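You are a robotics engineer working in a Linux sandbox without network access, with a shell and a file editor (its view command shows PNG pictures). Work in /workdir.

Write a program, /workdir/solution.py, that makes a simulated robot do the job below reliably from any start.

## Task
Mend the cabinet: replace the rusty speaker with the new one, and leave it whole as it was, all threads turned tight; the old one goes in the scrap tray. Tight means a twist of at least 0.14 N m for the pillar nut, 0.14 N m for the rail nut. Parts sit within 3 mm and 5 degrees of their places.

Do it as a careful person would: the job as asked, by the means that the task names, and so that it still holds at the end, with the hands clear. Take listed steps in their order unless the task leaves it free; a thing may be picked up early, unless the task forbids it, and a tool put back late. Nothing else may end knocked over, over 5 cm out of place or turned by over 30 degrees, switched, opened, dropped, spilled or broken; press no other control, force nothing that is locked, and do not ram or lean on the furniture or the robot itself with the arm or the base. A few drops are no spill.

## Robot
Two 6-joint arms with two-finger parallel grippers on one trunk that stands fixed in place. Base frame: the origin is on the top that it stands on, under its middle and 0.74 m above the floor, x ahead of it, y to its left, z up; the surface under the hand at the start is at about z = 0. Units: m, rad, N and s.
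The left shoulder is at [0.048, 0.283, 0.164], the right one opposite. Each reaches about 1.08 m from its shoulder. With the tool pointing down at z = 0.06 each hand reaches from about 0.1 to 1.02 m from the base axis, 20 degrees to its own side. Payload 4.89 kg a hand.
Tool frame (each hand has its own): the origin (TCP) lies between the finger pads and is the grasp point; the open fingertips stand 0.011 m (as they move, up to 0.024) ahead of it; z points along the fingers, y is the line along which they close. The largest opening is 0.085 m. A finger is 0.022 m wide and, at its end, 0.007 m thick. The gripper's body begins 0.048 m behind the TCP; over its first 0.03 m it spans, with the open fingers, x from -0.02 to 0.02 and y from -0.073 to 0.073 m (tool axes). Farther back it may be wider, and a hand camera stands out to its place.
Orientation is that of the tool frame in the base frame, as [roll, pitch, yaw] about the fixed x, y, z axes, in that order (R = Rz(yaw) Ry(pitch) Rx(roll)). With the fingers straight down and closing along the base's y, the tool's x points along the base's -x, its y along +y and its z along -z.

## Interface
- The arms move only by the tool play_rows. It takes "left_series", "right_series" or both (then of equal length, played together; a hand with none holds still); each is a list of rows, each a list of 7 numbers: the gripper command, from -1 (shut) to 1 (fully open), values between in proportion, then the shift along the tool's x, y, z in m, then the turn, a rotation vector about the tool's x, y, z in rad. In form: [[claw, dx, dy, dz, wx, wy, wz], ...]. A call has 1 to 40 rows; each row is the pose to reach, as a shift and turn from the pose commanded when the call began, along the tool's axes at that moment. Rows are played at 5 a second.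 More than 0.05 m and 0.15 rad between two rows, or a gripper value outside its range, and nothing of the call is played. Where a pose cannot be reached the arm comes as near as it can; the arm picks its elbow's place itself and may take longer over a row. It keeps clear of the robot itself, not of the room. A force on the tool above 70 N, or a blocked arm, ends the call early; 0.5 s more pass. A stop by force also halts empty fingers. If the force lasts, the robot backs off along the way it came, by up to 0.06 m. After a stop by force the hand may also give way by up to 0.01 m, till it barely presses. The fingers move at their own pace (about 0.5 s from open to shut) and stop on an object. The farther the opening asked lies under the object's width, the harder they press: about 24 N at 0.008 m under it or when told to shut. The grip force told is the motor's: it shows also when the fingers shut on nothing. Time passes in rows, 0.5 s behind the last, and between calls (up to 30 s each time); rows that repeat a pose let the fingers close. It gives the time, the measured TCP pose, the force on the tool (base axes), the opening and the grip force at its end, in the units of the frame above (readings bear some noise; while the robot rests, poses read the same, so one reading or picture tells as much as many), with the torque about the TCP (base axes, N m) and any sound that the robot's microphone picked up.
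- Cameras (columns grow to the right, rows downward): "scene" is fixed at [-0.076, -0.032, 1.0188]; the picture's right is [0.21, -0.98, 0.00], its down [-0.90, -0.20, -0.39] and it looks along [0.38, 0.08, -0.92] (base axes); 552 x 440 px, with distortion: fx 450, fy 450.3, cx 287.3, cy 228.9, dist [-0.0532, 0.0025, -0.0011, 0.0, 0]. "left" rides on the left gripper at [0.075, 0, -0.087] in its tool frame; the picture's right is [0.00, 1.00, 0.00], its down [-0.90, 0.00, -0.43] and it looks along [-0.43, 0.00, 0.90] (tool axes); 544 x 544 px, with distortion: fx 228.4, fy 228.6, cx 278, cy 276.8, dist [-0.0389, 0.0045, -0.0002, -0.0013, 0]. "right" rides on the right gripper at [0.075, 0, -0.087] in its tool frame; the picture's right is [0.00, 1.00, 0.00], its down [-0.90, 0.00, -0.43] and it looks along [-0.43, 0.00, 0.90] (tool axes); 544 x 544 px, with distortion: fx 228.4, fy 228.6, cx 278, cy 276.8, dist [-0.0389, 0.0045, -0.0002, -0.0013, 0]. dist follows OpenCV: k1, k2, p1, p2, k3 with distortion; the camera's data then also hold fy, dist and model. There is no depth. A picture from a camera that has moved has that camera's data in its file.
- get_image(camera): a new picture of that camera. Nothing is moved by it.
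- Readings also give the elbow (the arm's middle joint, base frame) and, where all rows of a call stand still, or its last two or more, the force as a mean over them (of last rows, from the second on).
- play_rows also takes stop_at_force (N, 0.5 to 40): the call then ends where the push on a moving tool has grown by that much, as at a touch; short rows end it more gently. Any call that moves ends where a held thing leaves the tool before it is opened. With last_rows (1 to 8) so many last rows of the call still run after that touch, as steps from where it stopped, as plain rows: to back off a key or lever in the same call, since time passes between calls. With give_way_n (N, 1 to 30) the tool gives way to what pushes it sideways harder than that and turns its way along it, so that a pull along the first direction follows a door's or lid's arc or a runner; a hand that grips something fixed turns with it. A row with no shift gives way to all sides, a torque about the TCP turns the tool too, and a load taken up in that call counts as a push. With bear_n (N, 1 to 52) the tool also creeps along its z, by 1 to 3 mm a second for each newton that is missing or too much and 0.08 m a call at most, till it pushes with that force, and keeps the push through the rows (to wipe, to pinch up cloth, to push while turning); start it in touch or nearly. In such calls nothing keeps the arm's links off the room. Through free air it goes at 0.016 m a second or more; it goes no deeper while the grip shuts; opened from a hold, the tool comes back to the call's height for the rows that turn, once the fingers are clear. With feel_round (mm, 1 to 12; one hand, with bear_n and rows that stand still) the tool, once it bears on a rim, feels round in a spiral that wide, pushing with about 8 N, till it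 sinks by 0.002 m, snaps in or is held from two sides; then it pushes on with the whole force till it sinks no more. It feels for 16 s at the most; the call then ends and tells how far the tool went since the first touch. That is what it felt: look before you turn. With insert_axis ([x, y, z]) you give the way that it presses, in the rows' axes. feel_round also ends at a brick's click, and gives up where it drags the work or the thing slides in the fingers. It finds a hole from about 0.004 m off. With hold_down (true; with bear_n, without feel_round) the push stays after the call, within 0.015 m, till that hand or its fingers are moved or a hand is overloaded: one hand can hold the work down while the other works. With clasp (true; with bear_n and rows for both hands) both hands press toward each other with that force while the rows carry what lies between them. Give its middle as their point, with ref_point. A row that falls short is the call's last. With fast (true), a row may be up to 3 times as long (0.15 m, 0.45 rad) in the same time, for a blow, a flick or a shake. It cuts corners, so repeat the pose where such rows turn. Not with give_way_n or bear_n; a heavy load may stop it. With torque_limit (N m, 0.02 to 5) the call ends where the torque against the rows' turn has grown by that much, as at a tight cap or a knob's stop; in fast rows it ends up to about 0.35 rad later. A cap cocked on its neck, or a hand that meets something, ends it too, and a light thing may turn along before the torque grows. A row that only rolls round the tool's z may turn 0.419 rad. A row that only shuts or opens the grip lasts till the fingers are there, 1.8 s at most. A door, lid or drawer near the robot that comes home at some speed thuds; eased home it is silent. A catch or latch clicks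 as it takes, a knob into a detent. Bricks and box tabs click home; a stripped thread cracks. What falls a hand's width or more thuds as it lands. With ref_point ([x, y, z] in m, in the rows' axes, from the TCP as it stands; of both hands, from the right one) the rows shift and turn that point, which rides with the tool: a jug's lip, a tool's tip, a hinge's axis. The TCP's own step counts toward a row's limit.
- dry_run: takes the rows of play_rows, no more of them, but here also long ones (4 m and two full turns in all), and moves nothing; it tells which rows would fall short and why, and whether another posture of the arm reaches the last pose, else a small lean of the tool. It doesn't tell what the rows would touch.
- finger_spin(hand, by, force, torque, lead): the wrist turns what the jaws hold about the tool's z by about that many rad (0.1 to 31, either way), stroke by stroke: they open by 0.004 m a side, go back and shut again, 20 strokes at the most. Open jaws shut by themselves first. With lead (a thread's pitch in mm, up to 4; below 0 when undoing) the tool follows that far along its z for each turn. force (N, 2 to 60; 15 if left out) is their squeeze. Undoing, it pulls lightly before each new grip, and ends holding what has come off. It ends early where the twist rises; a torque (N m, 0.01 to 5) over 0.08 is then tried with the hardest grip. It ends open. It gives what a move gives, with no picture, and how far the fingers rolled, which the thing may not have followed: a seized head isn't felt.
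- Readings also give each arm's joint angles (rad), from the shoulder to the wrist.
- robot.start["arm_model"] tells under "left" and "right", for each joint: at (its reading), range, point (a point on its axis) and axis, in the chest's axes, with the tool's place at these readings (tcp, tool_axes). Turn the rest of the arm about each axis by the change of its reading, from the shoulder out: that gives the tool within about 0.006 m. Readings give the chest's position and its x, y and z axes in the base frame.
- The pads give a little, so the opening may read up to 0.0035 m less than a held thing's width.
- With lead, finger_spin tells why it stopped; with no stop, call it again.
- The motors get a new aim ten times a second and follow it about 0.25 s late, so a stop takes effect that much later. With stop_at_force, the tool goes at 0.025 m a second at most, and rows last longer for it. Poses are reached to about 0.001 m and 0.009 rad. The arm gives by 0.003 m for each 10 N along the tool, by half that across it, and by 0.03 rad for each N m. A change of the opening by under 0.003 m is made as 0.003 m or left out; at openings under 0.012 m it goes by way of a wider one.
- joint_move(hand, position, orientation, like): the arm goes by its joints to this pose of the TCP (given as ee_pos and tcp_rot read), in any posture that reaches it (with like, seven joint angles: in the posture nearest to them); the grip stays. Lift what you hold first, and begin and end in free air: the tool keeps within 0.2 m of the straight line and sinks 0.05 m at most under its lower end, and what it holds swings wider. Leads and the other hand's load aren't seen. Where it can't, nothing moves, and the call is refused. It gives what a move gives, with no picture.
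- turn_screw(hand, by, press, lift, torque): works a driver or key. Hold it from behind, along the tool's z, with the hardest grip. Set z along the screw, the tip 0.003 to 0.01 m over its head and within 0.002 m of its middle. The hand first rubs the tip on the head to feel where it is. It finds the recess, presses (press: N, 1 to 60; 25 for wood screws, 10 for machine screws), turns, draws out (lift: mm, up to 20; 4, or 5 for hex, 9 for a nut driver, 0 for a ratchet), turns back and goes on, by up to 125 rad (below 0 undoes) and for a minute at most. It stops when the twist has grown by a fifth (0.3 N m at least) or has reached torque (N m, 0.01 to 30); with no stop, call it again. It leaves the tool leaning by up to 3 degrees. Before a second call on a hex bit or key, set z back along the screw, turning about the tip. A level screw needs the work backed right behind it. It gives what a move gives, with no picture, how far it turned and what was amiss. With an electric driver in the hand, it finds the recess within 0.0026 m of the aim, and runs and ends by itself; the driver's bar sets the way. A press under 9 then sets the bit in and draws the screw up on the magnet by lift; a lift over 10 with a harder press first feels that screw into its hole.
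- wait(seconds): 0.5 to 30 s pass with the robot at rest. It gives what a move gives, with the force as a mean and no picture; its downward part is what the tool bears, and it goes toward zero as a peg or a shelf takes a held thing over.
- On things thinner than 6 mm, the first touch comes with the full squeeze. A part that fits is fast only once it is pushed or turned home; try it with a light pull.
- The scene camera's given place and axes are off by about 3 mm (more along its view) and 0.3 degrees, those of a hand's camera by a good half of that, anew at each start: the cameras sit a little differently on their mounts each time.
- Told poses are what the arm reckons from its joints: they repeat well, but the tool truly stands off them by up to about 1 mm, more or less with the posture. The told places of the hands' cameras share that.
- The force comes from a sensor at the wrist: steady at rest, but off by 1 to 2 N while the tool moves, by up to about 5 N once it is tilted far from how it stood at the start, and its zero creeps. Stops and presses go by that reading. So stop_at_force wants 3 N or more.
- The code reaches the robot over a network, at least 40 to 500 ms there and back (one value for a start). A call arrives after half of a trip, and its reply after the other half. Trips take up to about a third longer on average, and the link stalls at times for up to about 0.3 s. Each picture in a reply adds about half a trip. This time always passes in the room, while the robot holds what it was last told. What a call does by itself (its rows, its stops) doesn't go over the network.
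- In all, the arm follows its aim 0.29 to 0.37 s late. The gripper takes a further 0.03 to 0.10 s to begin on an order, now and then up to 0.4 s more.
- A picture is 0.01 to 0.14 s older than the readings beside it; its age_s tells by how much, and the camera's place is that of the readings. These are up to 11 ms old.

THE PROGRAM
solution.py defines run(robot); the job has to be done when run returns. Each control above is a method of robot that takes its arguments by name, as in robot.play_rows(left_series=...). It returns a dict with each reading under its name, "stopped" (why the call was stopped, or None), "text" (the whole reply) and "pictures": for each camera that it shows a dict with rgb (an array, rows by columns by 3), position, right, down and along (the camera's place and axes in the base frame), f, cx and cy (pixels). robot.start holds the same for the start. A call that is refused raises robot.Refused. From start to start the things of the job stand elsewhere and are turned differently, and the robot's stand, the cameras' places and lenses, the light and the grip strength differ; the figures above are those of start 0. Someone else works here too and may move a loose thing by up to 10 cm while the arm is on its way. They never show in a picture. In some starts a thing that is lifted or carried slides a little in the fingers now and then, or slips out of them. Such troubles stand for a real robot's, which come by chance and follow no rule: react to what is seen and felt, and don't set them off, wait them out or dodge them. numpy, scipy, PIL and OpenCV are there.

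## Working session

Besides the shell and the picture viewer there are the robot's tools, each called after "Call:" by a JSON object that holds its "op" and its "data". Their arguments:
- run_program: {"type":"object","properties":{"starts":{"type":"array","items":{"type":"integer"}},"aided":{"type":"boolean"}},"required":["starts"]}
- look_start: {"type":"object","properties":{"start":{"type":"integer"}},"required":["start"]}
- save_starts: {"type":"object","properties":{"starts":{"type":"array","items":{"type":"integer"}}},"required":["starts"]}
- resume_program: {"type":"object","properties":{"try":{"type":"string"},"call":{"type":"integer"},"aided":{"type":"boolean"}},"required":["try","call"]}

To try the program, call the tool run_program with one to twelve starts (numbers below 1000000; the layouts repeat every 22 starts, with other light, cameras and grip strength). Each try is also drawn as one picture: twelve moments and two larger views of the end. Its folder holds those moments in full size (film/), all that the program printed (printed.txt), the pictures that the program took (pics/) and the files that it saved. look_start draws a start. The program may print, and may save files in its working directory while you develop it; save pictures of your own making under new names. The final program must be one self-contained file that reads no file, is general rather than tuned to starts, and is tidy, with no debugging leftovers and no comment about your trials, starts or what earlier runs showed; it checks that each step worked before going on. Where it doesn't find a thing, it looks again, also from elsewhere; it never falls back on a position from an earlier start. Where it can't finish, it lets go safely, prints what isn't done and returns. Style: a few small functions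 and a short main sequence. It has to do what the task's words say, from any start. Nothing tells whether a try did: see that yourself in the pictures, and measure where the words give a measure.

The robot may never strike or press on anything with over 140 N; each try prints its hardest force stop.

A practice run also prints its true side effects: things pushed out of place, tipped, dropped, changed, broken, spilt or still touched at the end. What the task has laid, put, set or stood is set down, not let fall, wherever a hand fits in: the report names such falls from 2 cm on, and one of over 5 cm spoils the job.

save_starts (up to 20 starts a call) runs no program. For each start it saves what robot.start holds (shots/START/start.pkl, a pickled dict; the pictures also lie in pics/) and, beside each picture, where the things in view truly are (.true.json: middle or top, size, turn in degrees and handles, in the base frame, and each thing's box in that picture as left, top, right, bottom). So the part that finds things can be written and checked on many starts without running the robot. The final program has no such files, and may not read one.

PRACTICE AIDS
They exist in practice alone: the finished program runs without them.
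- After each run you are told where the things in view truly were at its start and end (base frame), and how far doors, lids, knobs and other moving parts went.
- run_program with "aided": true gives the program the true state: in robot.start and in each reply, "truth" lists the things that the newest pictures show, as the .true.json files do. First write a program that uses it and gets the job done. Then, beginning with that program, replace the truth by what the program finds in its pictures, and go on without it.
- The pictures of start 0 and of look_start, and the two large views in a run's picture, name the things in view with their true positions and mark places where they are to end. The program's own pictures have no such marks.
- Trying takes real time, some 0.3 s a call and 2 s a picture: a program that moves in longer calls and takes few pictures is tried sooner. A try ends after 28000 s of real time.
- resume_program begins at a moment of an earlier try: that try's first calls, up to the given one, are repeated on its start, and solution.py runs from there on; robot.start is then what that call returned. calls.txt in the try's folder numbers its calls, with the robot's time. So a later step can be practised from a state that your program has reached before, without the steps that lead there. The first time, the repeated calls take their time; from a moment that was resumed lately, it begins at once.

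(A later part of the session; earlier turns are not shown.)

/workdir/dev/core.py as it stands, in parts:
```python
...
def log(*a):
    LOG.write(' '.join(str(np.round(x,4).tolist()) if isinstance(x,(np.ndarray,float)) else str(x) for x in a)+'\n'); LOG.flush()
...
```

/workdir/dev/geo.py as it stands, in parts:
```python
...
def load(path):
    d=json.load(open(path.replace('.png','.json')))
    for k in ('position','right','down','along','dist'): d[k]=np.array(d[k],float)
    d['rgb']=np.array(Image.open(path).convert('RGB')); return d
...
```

View /workdir/tmp/m1.png

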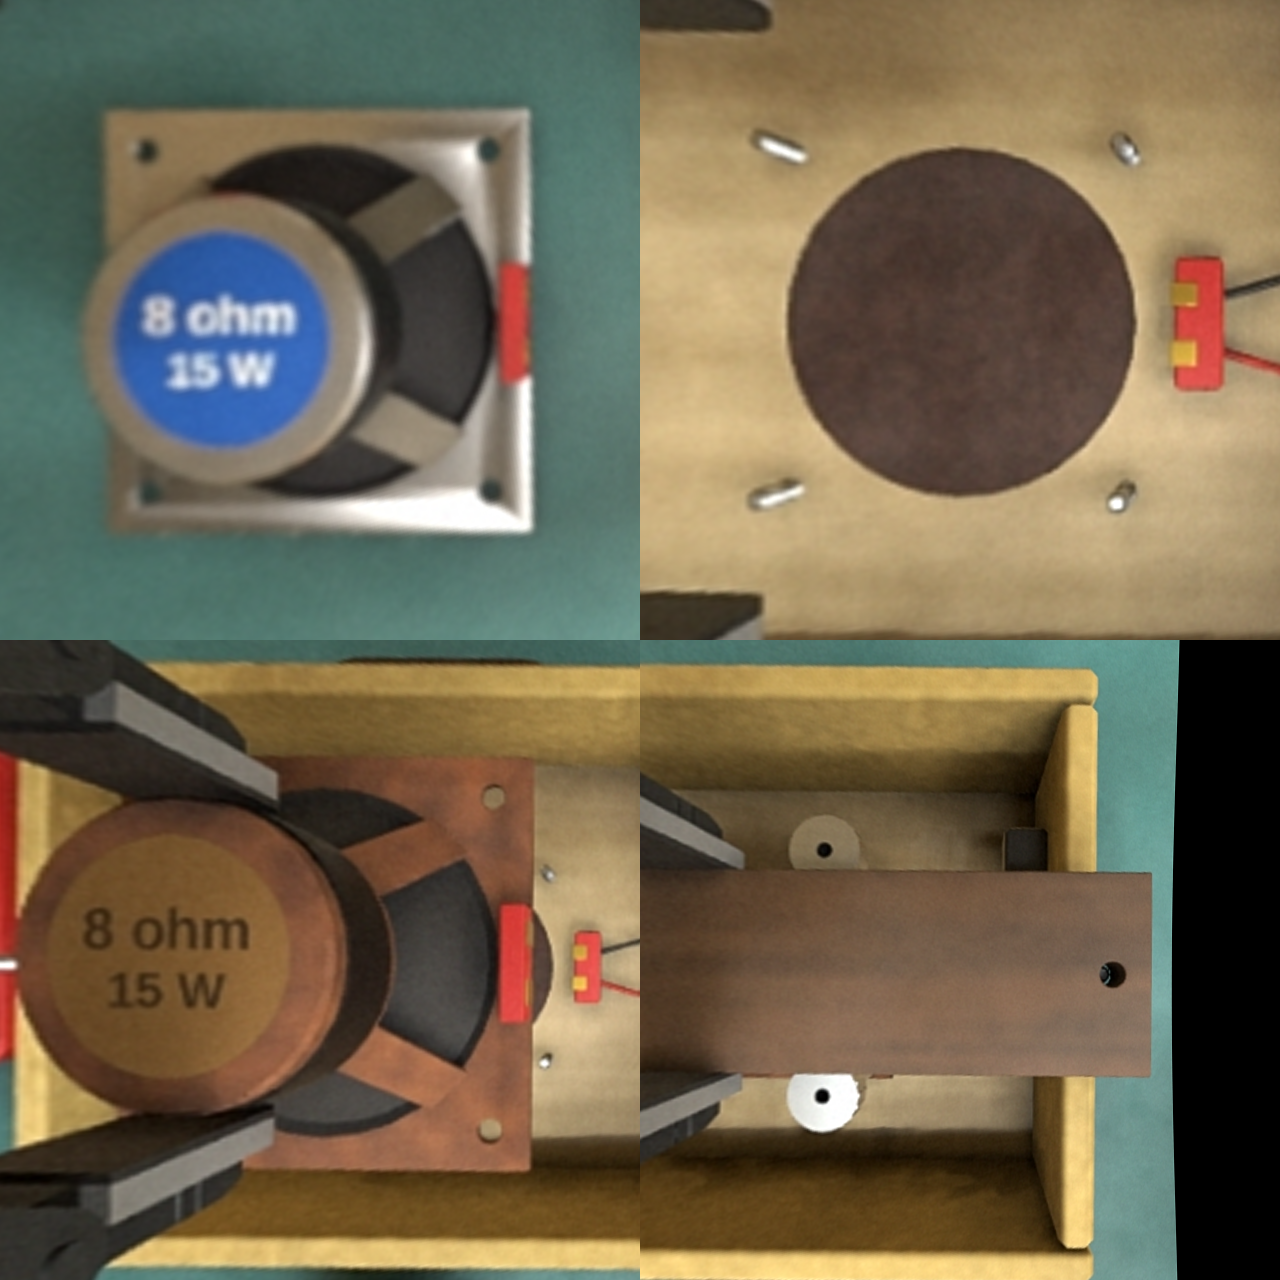

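```bash
cd /workdir; cat > dev/see.py <<'EOF'
from collections import namedtuple

import cv2
import numpy as np
from scipy.ndimage import gaussian_filter1d
from scipy.optimize import least_squares
from scipy.spatial.transform import Rotation

# Poses are 4 x 4 matrices with z up. The hand's pose is the tool frame turned over
# about its x, so that x points to the camera; a part's origin is the middle of its foot.
FLIP = np.diag([1.0, -1.0, -1.0, 1.0])


def pose(x=0.0, y=0.0, z=0.0, yaw=0.0, rotation=None):
    T = np.eye(4)
    T[:3, :3] = Rotation.from_rotvec([0, 0, yaw]).as_matrix() if rotation is None else rotation
    T[:3, 3] = x, y, z
    return T


def turned(vector):
    return Rotation.from_rotvec(vector).as_matrix()


def heading(T):
    return np.arctan2(T[1, 0], T[0, 0])


def placed(T, points):
    return points @ T[:3, :3].T + T[:3, 3]


def apart(A, B):
    return np.linalg.norm(A[:2, 3] - B[:2, 3])


CAMERA = pose(0.075, 0, 0.0878, rotation=np.array([[0, -1, 0], [-0.90297, 0, 0.4297], [-0.4297, 0, -0.90297]]).T)


# ---------------------------------------------------------------- what the things look like

def box(half_x, half_y, z, outward=1):
    """Edge points of a rectangle, as rows of place and normal."""
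    xs, ys = (np.arange(0.003, half - 0.004, 0.004) for half in (half_x, half_y))
    return np.array([[a * x, b * half_y, z, 0, b * outward, 0] for x in xs for a in (1, -1) for b in (1, -1)]
                    + [[a * half_x, b * y, z, a * outward, 0, 0] for y in ys for a in (1, -1) for b in (1, -1)])


def ring(radius, z):
    return np.array([[radius * np.cos(a), radius * np.sin(a), z, np.cos(a), np.sin(a), 0]
                     for a in np.arange(40) * np.pi / 20])


def shares(rgb):
    return np.moveaxis(rgb / (rgb.sum(-1, keepdims=True) + 20), -1, 0)


def yellow(rgb):
    return np.clip(rgb[..., :2].min(-1) - rgb[..., 2], 0, None) / 100


def red(rgb):
    r, g, b = shares(rgb)
    return np.clip((r - np.maximum(g, b)) * 5 - 1, 0, 1)


def blue(rgb):
    r, g, b = shares(rgb)
    return np.clip((b - np.maximum(r, g)) * 10 - 0.5, 0, 1)


def not_mat(rgb):
    r, g, b = shares(rgb)
    return np.clip((r - g) * 12 + 1.4, 0, 1)


# outline: what is searched for by colour; edges: what is fitted; period: its symmetry
Shape = namedtuple("Shape", "outline colour period edges")
RIM = box(0.135, 0.105, 0.084)
CABINET = Shape(np.vstack([RIM, box(0.123, 0.093, 0.084, -1)]), yellow, np.pi, RIM)
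TRAY = Shape(box(0.08, 0.075, 0.028), red, np.pi, box(0.08, 0.075, 0.028))
RAIL = Shape(box(0.139, 0.026, 0.012), not_mat, np.pi, box(0.139, 0.026, 0.012))
RAIL_NUT = Shape(ring(0.012, 0.017), not_mat, 0, ring(0.012, 0.017))
PILLAR_NUT = Shape(ring(0.012, 0.062), not_mat, 0, ring(0.012, 0.062))
FLANGE = box(0.052, 0.052, 0.003)
SPEAKER = Shape(ring(0.0213, 0.052), blue, 0, np.vstack([FLANGE[FLANGE[:, 0] > -0.01], ring(0.0213, 0.052)]))


# ---------------------------------------------------------------- seeing

class View:
    """A picture of the hand's camera."""

    def __init__(self, picture, mount, opening):
        self.lens, self.opening = picture, opening
        self.rgb = picture["rgb"].astype(np.float32)
        axes = Rotation.from_matrix(np.transpose([picture[k] for k in ("right", "down", "along")]))
        self.told = pose(*picture["position"], rotation=axes.as_matrix())
        self.hand = self.told @ np.linalg.inv(CAMERA)
        self.set_mount(mount)

    def set_mount(self, mount):
        self.camera = self.told @ pose(*mount[:3], rotation=turned(mount[3:]))
        return self

    def project(self, points):
        c = self.lens
        q = (points - self.camera[:3, 3]) @ self.camera[:3, :3]
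        x, y = (np.clip(q[..., i] / np.maximum(q[..., 2], 1e-3), -2, 2) for i in (0, 1))
        k1, k2, p1, p2, _ = c["dist"]
        r = x * x + y * y
        gain = 1 + k1 * r + k2 * r * r
        return np.stack([c["f"] * (x * gain + 2 * p1 * x * y + p2 * (r + 2 * x * x)) + c["cx"],
                         c["fy"] * (y * gain + p1 * (r + 2 * y * y) + 2 * p2 * x * y) + c["cy"]], -1)

    def shows(self, points):
        """Which points lie in the picture and not behind the fingers."""
        u, v = np.moveaxis(self.project(points) - [self.lens["cx"], self.lens["cy"]], -1, 0)
        return (abs(u) < 255) & (v > -255) & ((v < 18) | ((abs(u) < 850 * self.opening) & (v < 135)))

    def colours(self, points):
        uv = self.project(points).astype(np.float32)
        return cv2.remap(self.rgb, uv, None, cv2.INTER_CUBIC, borderMode=cv2.BORDER_REPLICATE).clip(0, 255)


def grid(centre, half, step):
    """A level square of points round the centre."""
    a = np.arange(-round(half / step), round(half / step) + 1) * step
    x, y = np.meshgrid(a, a)
    return np.stack([x, y, 0 * x], -1) + centre


def matches(view, shape, near, reach):
    """Poses within reach of a guess where the shape's colour fills its outline, best first."""
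    size, z = np.abs(shape.outline[:, :2]).max(), near[2, 3]
    step, half = (0.003, 1.3 * size + 0.01) if shape.period else (0.001, size + 0.004)
    points = grid(near[:3, 3] + [0, 0, shape.outline[0, 2]], reach + half, step)
    seen = view.shows(points).astype(np.float32)
    colour = shape.colour(view.colours(points)) * seen
    yaws = heading(near) + (np.arange(-0.5, 0.5, 1 / 72) * shape.period if shape.period else np.zeros(1))
    scores, n = [], round(half / step)
    for yaw in yaws:
        sides = []
        for side in (-1.7 * step, 1.7 * step):
            xy = placed(pose(yaw=yaw), shape.outline[:, :3] + side * shape.outline[:, 3:])
            kernel = np.zeros((2 * n + 1, 2 * n + 1), np.float32)
            np.add.at(kernel, tuple(np.round(xy[:, 1::-1].T / step).astype(int) + n), 1 / len(xy))
            sides.append(cv2.filter2D(colour, -1, kernel) / np.maximum(cv2.filter2D(seen, -1, kernel), 0.5))
        scores.append(sides[0] - sides[1])
    best, turn = np.max(scores, 0), np.argmax(scores, 0)
    distance = np.linalg.norm(points[..., :2] - near[:2, 3], axis=-1)
    peaks = (best == cv2.dilate(best, np.ones((15, 15)))) & (best > 0.25) & (distance < reach)
    found = sorted(zip(*np.nonzero(peaks)), key=lambda k: 3 * distance[k] - best[k])
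    return [pose(*points[k][:2], z, yaws[turn[k]]) for k in found[:8]]


def edge_offsets(view, points, normals, reach):
    """How far along each normal the strongest step in colour lies, and its strength."""
    t = np.arange(-reach - 0.001, reach + 0.0011, 0.0001)
    colours = view.colours(points[:, None] + t[:, None] * normals[:, None])
    slope = np.linalg.norm(gaussian_filter1d(colours, 4, axis=1, order=1), axis=2)[:, 10:-10]
    k = slope.argmax(1)
    return t[10:-10][k], slope.max(1) * (k > 0) * (k < slope.shape[1] - 1)


def fit(view, shape, guess, rise=1e-5, tilt=1e-5):
    """The pose that lays the shape's edges on the picture's, and the share of edges that agree.

    rise and tilt tell how far height and lean may differ from the guess."""
    T, total = guess.copy(), np.zeros(6)
    slack = np.array([0.01, 0.01, rise, tilt, tilt, 0.1 if shape.edges is not shape.outline and np.ptp(shape.edges[:, 0]) > 0.03 else 1e-5])
    for reach in (0.005, 0.003, 0.0015, 0.0015):
        edges = shape.edges[view.shows(placed(T, shape.edges[:, :3]))]
        if len(edges) < 0.3 * len(shape.edges):
            return T, 0.0
        points, normals = placed(T, edges[:, :3]), edges[:, 3:] @ T[:3, :3].T
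        offset, strength = edge_offsets(view, points, normals, reach)
        rays = points - view.camera[:3, 3]
        along = normals - np.outer((normals * rays).sum(1) / (rays @ T[:3, 2]), T[:3, 2])
        A, change = np.hstack([along, np.cross(points - T[:3, 3], along)]), np.zeros(6)
        for width in np.geomspace(reach, reach / 5, 6):
            weight = np.minimum(strength, 1) / (1 + ((offset - A @ change) / width) ** 2) ** 2 / 0.0005 ** 2
            change = np.linalg.solve(A.T * weight @ A + np.diag(slack ** -2.0), A.T * weight @ offset - total / slack ** 2)
        T, total = pose(*T[:3, 3] + change[:3], rotation=turned(change[3:]) @ T[:3, :3]), total + change
    return T, np.mean((abs(offset - A @ change) < 0.0005) & (strength > 0.3))


def terminal_yaw(view, T):
    """The way in which a speaker's red terminal points, or None."""
    a = np.arange(180) * np.pi / 90
    points = T[:3, 3] + np.array([[[r * np.cos(b), r * np.sin(b), 0.012] for b in a] for r in (0.046, 0.048, 0.05)])
    redness = gaussian_filter1d((red(view.colours(points)) * view.shows(points)).mean(0), 7, mode="wrap")
    return a[redness.argmax()] if redness.max() > 0.25 else None


def hole(view, guess, reach=0.006):
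    """The middle of the dark bore in a nut's top, and how clearly it shows."""
    points = grid(guess, reach + 0.01, 0.0004)
    light = np.log(view.colours(points).mean(-1) + 8)
    r = np.linalg.norm(grid(0, 0.0088, 0.0004), axis=-1)

    def mean(image, mask):
        return cv2.filter2D(image, -1, mask / mask.sum())
    core, top = r < 0.002, (r > 0.004) & (r < 0.008)
    spread = np.sqrt(np.maximum(mean(light ** 2, top) - mean(light, top) ** 2, 0))
    score = np.where(np.linalg.norm(points - guess, axis=-1) < reach, mean(light, top) - mean(light, core) - 2 * spread, -9)
    middle = points[np.unravel_index(score.argmax(), score.shape)]
    around = grid(0, 0.007, 0.0002)
    r, plane = np.linalg.norm(around, axis=-1), around + [0, 0, 1]
    for _ in range(4):
        light, top = view.colours(middle + around).mean(-1), (r > 0.0045) & (r < 0.007)
        dark = 1 - light / np.maximum(plane @ np.linalg.lstsq(plane[top], light[top], rcond=None)[0], 1)
        weight = (np.clip(dark / max(np.percentile(dark[r < 0.002], 70), 0.01), 0.15, 0.8) - 0.15) * (r < 0.0042)
        middle = middle + np.tensordot(weight, around, 2) / (weight.sum() + 1e-9)
    return middle, score.max()
EOF
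cat > dev/t2.py <<'EOF'
import sys,re,os,glob,json,time; sys.path.insert(0,'dev')
from geo import load
from see import *
def mount(run):
    try: m=re.search(r'cal \[([^\]]*)\]',open(run+'/log.txt').read()); return np.array(eval(m.group(1)))*1e-3
    except Exception: return np.zeros(6)
def V(f,w=0.085): return View(load(f),mount(f.split('/pics')[0]),w)
def things(s): return json.load(open(f'shots/{s%22}/pics/000_scene.true.json'))['things']
def tp(s,name,i=0):
    t=[t for t in things(s) if t['name']==name][i]; c=t.get('centre',t.get('top')); return pose(c[0],c[1],t.get('foot_top_z',[0])[0],np.radians(t['yaw']))
def d(T,G):
    D=np.linalg.inv(G)@T; return '%6.2f %6.2f %6.2f  %6.2f %6.2f %6.2f'%(*D[:3,3]*1e3,*np.degrees(Rotation.from_matrix(D[:3,:3]).as_rotvec()))
if __name__=='__main__':
  for run in sorted(glob.glob('runs/00[56]_*')):
    s=int(run.split('start')[1]); fs=sorted(glob.glob(run+'/pics/*right.png'))
    G=tp(s,'back rail'); G[2,3]=0
    v=V(fs[1]); t=time.time(); M=matches(v,CABINET,pose(0.22,0,0,-1.57),0.2); t=time.time()-t
    T,q=fit(v,CABINET,M[0]); out=f'{run[5:]:12s} {len(M)} {t:.2f} cab {d(T,G)} {q:.2f}'
    M=matches(v,TRAY,pose(0.22,0.2,0,-1.57),0.25); T,q=fit(v,TRAY,M[0]); Gt=tp(s,'scrap tray'); Gt[2,3]=0
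    print(out, ' tray',len(M),d(T,Gt),'%.2f'%q)
    for f in fs[1:5] if '005' in run else fs[1:2]:
        v=V(f); t=time.time(); M=matches(v,SPEAKER,pose(0.15,0.15,0,-1.57),0.25); t=time.time()-t
        if not M: print('     none',f[-13:]); continue
        y=terminal_yaw(v,M[0])
        if y is None: print('     no terminal',f[-13:],d(M[0],tp(s,'new speaker'))); continue
        T0=pose(*M[0][:3,3],y); T,q=fit(v,SPEAKER,T0); print('     spk',f[-13:],len(M),'%.2f'%t,d(T0,tp(s,'new speaker')),'|',d(T,tp(s,'new speaker')),'%.2f'%q)
EOF
python3 dev/t2.py
```

```text
005_start10  2 7.97 cab   1.74  -3.84  -0.00    0.00   0.00  -0.40 0.42  tray 1   0.61  -1.57  -0.00    0.00  -0.00  -0.14 0.65
     spk 007_right.png 3 0.65  -1.59   1.57   0.00    0.00   0.00  -2.00 |  -0.95  -0.62  -0.00    0.00   0.00  -0.17 0.48
     none 010_right.png
     spk 024_right.png 1 0.48   1.90  -0.62   0.00    0.00   0.00  -2.00 |   0.94  -2.75  -0.00   -0.00   0.00   0.08 0.38
     none 028_right.png
005_start11  2 5.81 cab   0.67   0.34  -0.00   -0.00   0.00   1.92 0.17  tray 1   3.81  -1.27  -0.00   -0.00  -0.00   0.52 0.38
     spk 007_right.png 2 0.51   0.58  -1.29   0.00    0.00   0.00   1.00 |   2.70  -0.01  -0.00    0.00  -0.00   0.35 0.39
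     spk 010_right.png 1 0.47   0.72   1.87   0.00    0.00   0.00  -1.00 |   2.19   2.77   0.00   -0.00  -0.00  -0.13 0.47
     spk 025_right.png 1 0.50   2.23   0.22   0.00    0.00   0.00   1.00 |  -0.97  -0.12   0.00    0.00  -0.00   0.24 0.47
     none 029_right.png
005_start13  2 6.96 cab  -0.56  -2.25  -0.00    0.00  -0.00   0.14 0.48  tray 1  -1.50  -1.00   0.00   -0.00   0.00   0.33 0.44
     spk 007_right.png 3 0.59  -2.89  -6.05   0.00    0.00   0.00   3.00 |  -0.67  -3.38  -0.00   -0.00   0.00   0.68 0.53
     none 010_right.png
     spk 024_right.png 1 0.57   2.02  -0.96   0.00    0.00   0.00   1.00 |   2.86  -0.12  -0.00   -0.00   0.00   0.42 0.57
     no terminal 028_right.png  -0.96  -2.02   0.00    0.00   0.00   1.05
005_start14  3 7.15 cab   3.74  -3.97   0.00    0.00   0.00   0.32 0.48  tray 1   3.04  -4.65  -0.00   -0.00  -0.00   0.45 0.47
     spk 007_right.png 2 0.66  -0.07  -4.24   0.00    0.00   0.00   2.00 |   0.50  -3.08  -0.00   -0.00  -0.00   0.12 0.40
     none 010_right.png
     spk 024_right.png 1 0.64   1.41  -0.02   0.00    0.00   0.00  -2.00 |   1.08  -1.79   0.00   -0.00  -0.00  -0.30 0.47
     none 028_right.png
005_start18  1 6.07 cab   2.88  -0.67  -0.00   -0.00   0.00   0.02 0.47  tray 1   1.88  -2.35   0.00   -0.00   0.00  -0.00 0.60
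     spk 007_right.png 1 0.54   0.07  -2.00   0.00    0.00   0.00  -0.00 |   2.02  -1.88   0.00   -0.00  -0.00   0.11 0.41
     none 010_right.png
     spk 024_right.png 1 0.45  -0.03   1.00   0.00    0.00   0.00   2.00 |   0.95   1.45  -0.00    0.00   0.00   0.38 0.43
     none 028_right.png
005_start2   3 5.47 cab   0.11  -1.53  -0.00    0.00   0.00   0.57 0.64  tray 1  -1.51  -1.83   0.00   -0.00   0.00   0.46 0.43
     spk 007_right.png 2 0.43  -2.59  -7.63   0.00    0.00   0.00   3.00 |  -1.80  -7.14  -0.00    0.00   0.00   4.42 0.37
     none 010_right.png
     spk 024_right.png 1 0.49  -0.98  -0.19   0.00    0.00   0.00   1.00 |   0.59   0.57   0.00    0.00  -0.00   0.23 0.48
     none 028_right.png
005_start20  1 5.47 cab   0.79  -4.03  -0.00   -0.00   0.00   0.47 0.25  tray 1   0.91  -4.72   0.00   -0.00   0.00   0.13 0.76
     spk 007_right.png 2 0.60  -3.36  -4.97   0.00    0.00   0.00   2.00 |  -2.23  -3.75  -0.00    0.00  -0.00   0.60 0.62
     none 010_right.png
     spk 025_right.png 1 0.56   2.76  -3.07   0.00    0.00   0.00  -0.00 |   2.67  -2.86   0.00    0.00  -0.00   0.23 0.54
     none 029_right.png
005_start21  2 7.03 cab   3.25  -2.41  -0.00    0.00  -0.00  -0.96 0.21  tray 1   3.18  -4.93  -0.00   -0.00  -0.00  -0.30 0.44
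     spk 007_right.png 2 0.57   3.20  -5.45   0.00    0.00   0.00   2.00 |   3.96  -3.54   0.00    0.00  -0.00   0.01 0.57
     none 010_right.png
     spk 025_right.png 1 0.63   4.12  -0.15   0.00    0.00   0.00  -0.00 |   2.29   1.07  -0.00   -0.00   0.00  -0.09 0.38
     none 028_right.png
005_start3   1 7.79 cab   1.99  -0.61  -0.00    0.00  -0.00  -0.81 0.20  tray 1   2.95   0.27  -0.00   -0.00  -0.00   0.43 0.53
     spk 007_right.png 2 0.64   1.45  -1.70   0.00    0.00   0.00   3.00 |   2.20   0.40   0.00    0.00  -0.00   0.08 0.62
     none 010_right.png
     spk 024_right.png 1 0.63  -0.00  -0.00   0.00    0.00   0.00  -1.00 |  -0.41   0.28  -0.00   -0.00  -0.00   0.04 0.40
     none 028_right.png
005_start5   1 7.84 cab  -5.33  -1.03   0.00    0.00  -0.00   0.10 0.42  tray 1  -1.18   0.60   0.00   -0.00   0.00   0.20 0.73
     spk 007_right.png 2 0.65  -1.96  -0.38   0.00    0.00   0.00   5.00 |  -1.21  -0.18  -0.00    0.00  -0.00   3.17 0.30
     no terminal 010_right.png  -3.93  -0.76   0.00    0.00   0.00  11.05
     spk 025_right.png 1 0.64  -1.17   0.79   0.00    0.00   0.00  -1.00 |  -1.14   0.16  -0.00    0.00   0.00   0.35 0.39
     none 028_right.png
005_start7   1 7.73 cab   1.24  -2.47  -0.00   -0.00   0.00  -0.42 0.43  tray 2  -0.12  -2.52  -0.00    0.00  -0.00  -0.05 0.70
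     spk 007_right.png 2 0.57  -2.37  -3.52   0.00    0.00   0.00   1.00 |  -0.49  -3.51  -0.00   -0.00   0.00   0.14 0.45
     none 010_right.png
     spk 024_right.png 1 0.42   0.19  -0.98   0.00    0.00   0.00   1.00 |   1.07  -0.23  -0.00   -0.00   0.00  -0.14 0.58
     none 028_right.png
005_start9   1 6.24 cab   0.48  -0.80  -0.00    0.00  -0.00   0.28 0.40  tray 1   0.01  -1.91   0.00   -0.00   0.00   0.34 0.51
     spk 007_right.png 1 0.43  -1.87  -3.67   0.00    0.00   0.00   3.00 |  -0.10  -2.14   0.00    0.00  -0.00  -0.06 0.47
     none 010_right.png
     spk 025_right.png 1 0.41   0.75  -1.20   0.00    0.00   0.00   1.00 |   1.00  -1.18  -0.00    0.00   0.00   0.07 0.46
     none 029_right.png
006_start0   1 5.51 cab  -1.39   1.55  -0.00    0.00   0.00   0.32 0.44  tray 1   0.94  -0.62   0.00   -0.00   0.00   0.28 0.85
     spk 007_right.png 1 0.47  -0.88   0.47   0.00    0.00   0.00  -0.00 |   0.39  -0.57  -0.00    0.00   0.00   0.78 0.41
006_start1   2 5.54 cab  -2.22  -2.08   0.00    0.00   0.00  -0.51 0.39  tray 1   1.07  -0.74  -0.00   -0.00  -0.00  -0.12 0.72
     spk 007_right.png 1 0.51   0.42  -1.96   0.00    0.00   0.00   4.00 |   1.30  -1.02   0.00    0.00  -0.00   1.75 0.57
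006_start2   3 5.55 cab  -2.43   1.44  -0.00    0.00   0.00   0.55 0.42  tray 1  -0.83  -1.20   0.00    0.00   0.00   0.40 0.51
     spk 007_right.png 2 0.45  -1.20  -4.31   0.00    0.00   0.00   3.00 |   0.27  -1.98  -0.00   -0.00   0.00   1.12 0.52
006_start3   1 5.33 cab   2.64   0.73  -0.00    0.00  -0.00   0.20 0.46  tray 1   0.84   0.95  -0.00   -0.00  -0.00  -0.31 0.76
     spk 007_right.png 2 0.39  -1.31  -0.53   0.00    0.00   0.00   3.00 |  -0.02   1.64   0.00    0.00  -0.00  -0.26 0.53
```

```bash
cd /workdir; cat > dev/t3.py <<'EOF'
from t2 import *
import matplotlib; matplotlib.use('Agg'); import matplotlib.pyplot as plt
fig,ax=plt.subplots(4,4,figsize=(18,14))
for j,(run,f) in enumerate([('006_start0','010'),('006_start1','010'),('006_start2','010'),('006_start3','010')]):
    s=int(run.split('start')[1]); G=tp(s,'back rail'); G[2,3]=0
    v=V(f'runs/{run}/pics/{f}_right.png')
    H=np.array([hole(v,placed(G,np.array([x,y,0.081])))[0] for x,y in ((.042,.042),(.042,-.042),(-.042,-.042),(-.042,.042))])
    c=H.mean(0); dd=H[0]+H[1]-H[2]-H[3]; T=pose(c[0],c[1],0,np.arctan2(dd[1],dd[0])); print(run,d(T,G),np.round(placed(np.linalg.inv(T),H)[:,:2]*1e3,2).tolist(), np.round(placed(np.linalg.inv(T),hole(v,placed(T,np.array([.129,0,.113])))[0])*1e3,2))
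    for i,(n,ctr) in enumerate((((1,0),(0,0.06)),((1,0),(0,-0.06)),((0,1),(0.06,0)),((0,-1),(0.06,0)))):
        t=np.arange(-0.02,0.008,0.0001); n=np.array([*n,0.]); e=np.array([*ctr,0.084])+n*(0.135 if n[0] else 0.105); al=np.array([n[1],-n[0],0])
        P=e+t[None,:,None]*n+np.arange(-0.02,0.02,0.002)[:,None,None]*al
        C=v.colours(placed(T,P)).mean(0)
        for k in range(3): ax[j,i].plot(t*1e3,C[:,k],'rgb'[k])
        ax[j,i].grid()
plt.tight_layout(); plt.savefig('tmp/m1.png',dpi=80)
EOF
cd dev; cd ..; PYTHONPATH=dev python3 dev/t3.py
```

```text
Traceback (most recent call last):
  File "/workdir/dev/t3.py", line 1, in <module>
    from t2 import *
  File "/workdir/dev/t2.py", line 2, in <module>
    from geo import load
  File "/workdir/dev/geo.py", line 1, in <module>
    import numpy as np, cv2, json, pickle
ModuleNotFoundError: No module named 'cv2'
```

View /workdir/tmp/m1.png

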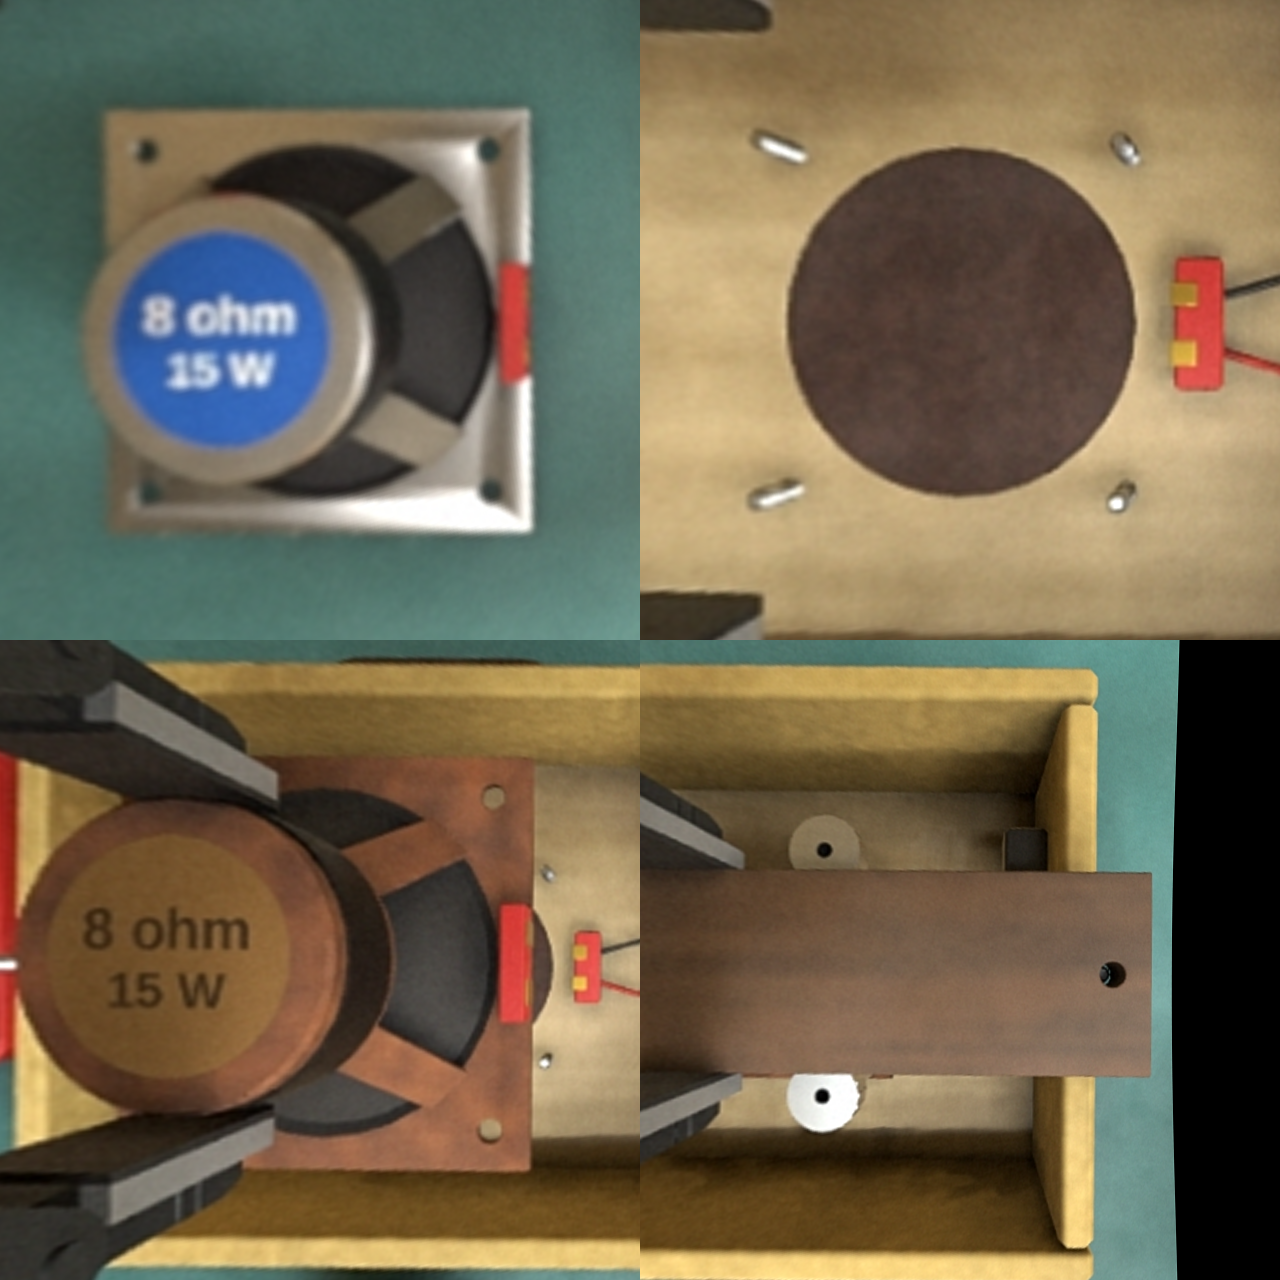

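```bash
cd /workdir; python3 dev/t3.py
```

```text
Traceback (most recent call last):
  File "/workdir/dev/t3.py", line 2, in <module>
    import matplotlib; matplotlib.use('Agg'); import matplotlib.pyplot as plt
    ^^^^^^^^^^^^^^^^^
ModuleNotFoundError: No module named 'matplotlib'
```

```bash
cd /workdir; cat > dev/t3.py <<'EOF'
from t2 import *
img=np.full((4*260,4*420,3),255,np.uint8)
for j,(run,f) in enumerate([('006_start0','010'),('006_start1','010'),('006_start2','010'),('006_start3','010')]):
    s=int(run.split('start')[1]); G=tp(s,'back rail'); G[2,3]=0
    v=V(f'runs/{run}/pics/{f}_right.png')
    H=np.array([hole(v,placed(G,np.array([x,y,0.081])))[0] for x,y in ((.042,.042),(.042,-.042),(-.042,-.042),(-.042,.042))])
    c=H.mean(0); dd=H[0]+H[1]-H[2]-H[3]; T=pose(c[0],c[1],0,np.arctan2(dd[1],dd[0])); print(run,d(T,G),np.round(placed(np.linalg.inv(T),H)[:,:2]*1e3,2).tolist(), np.round(placed(np.linalg.inv(T),hole(v,placed(T,np.array([.129,0,.113])))[0])*1e3,2))
    o=[]
    for i,(n,ctr) in enumerate((((1,0),(0,0.06)),((1,0),(0,-0.06)),((0,1),(0.06,0)),((0,-1),(0.06,0)))):
        t=np.arange(-0.02,0.008,0.0001); n=np.array([*n,0.]); e=np.array([*ctr,0.084])+n*(0.135 if n[0] else 0.105); al=np.array([n[1],-n[0],0])
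        P=e+t[None,:,None]*n+np.arange(-0.02,0.02,0.002)[:,None,None]*al
        C=v.colours(placed(T,P)).mean(0)
        for m in range(-20,8,2): cv2.line(img,(i*420+(m+20)*15,j*260),(i*420+(m+20)*15,j*260+255),(0,0,0) if m in(0,-12) else (220,220,220))
        for k in range(3): cv2.polylines(img,[np.stack([i*420+(t+0.02)*15000,j*260+255-C[:,k]],1).astype(np.int32)],False,[(0,0,255),(0,160,0),(255,0,0)][k])
        sl=np.linalg.norm(gaussian_filter1d(C,5,axis=0,order=1),axis=1); o.append(round(t[160+sl[160:].argmax()]*1e3,2))
    print(o)
cv2.imwrite('tmp/m1.png',img)
EOF
python3 dev/t3.py
```

```text
006_start0   0.07   0.38   0.00    0.00   0.00   0.22 [[41.96, 42.02], [41.98, -42.02], [-42.0, -41.98], [-41.94, 41.98]] [ 1.296e+02 -4.000e-02  1.130e+02]
[np.float64(-1.1), np.float64(-1.1), np.float64(-2.1), np.float64(-1.4)]
006_start1  -0.24   0.11   0.00    0.00   0.00  -0.41 [[41.88, 41.82], [41.83, -41.82], [-41.89, -41.83], [-41.83, 41.83]] [ 1.292e+02 -3.000e-02  1.130e+02]
[np.float64(-1.5), np.float64(-1.5), np.float64(-2.5), np.float64(-1.8)]
006_start2  -0.58   0.22   0.00    0.00   0.00   0.42 [[41.91, 41.87], [41.94, -41.87], [-41.97, -41.91], [-41.88, 41.91]] [ 1.2946e+02 -7.0000e-02  1.1300e+02]
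[np.float64(-1.4), np.float64(-1.2), np.float64(-2.4), np.float64(-1.5)]
006_start3   0.78  -0.34   0.00    0.00   0.00   0.16 [[42.06, 41.97], [41.92, -41.97], [-42.02, -42.01], [-41.96, 42.01]] [ 1.2962e+02 -9.0000e-02  1.1300e+02]
[np.float64(-0.8), np.float64(-1.1), np.float64(-1.9), np.float64(-1.2)]
```

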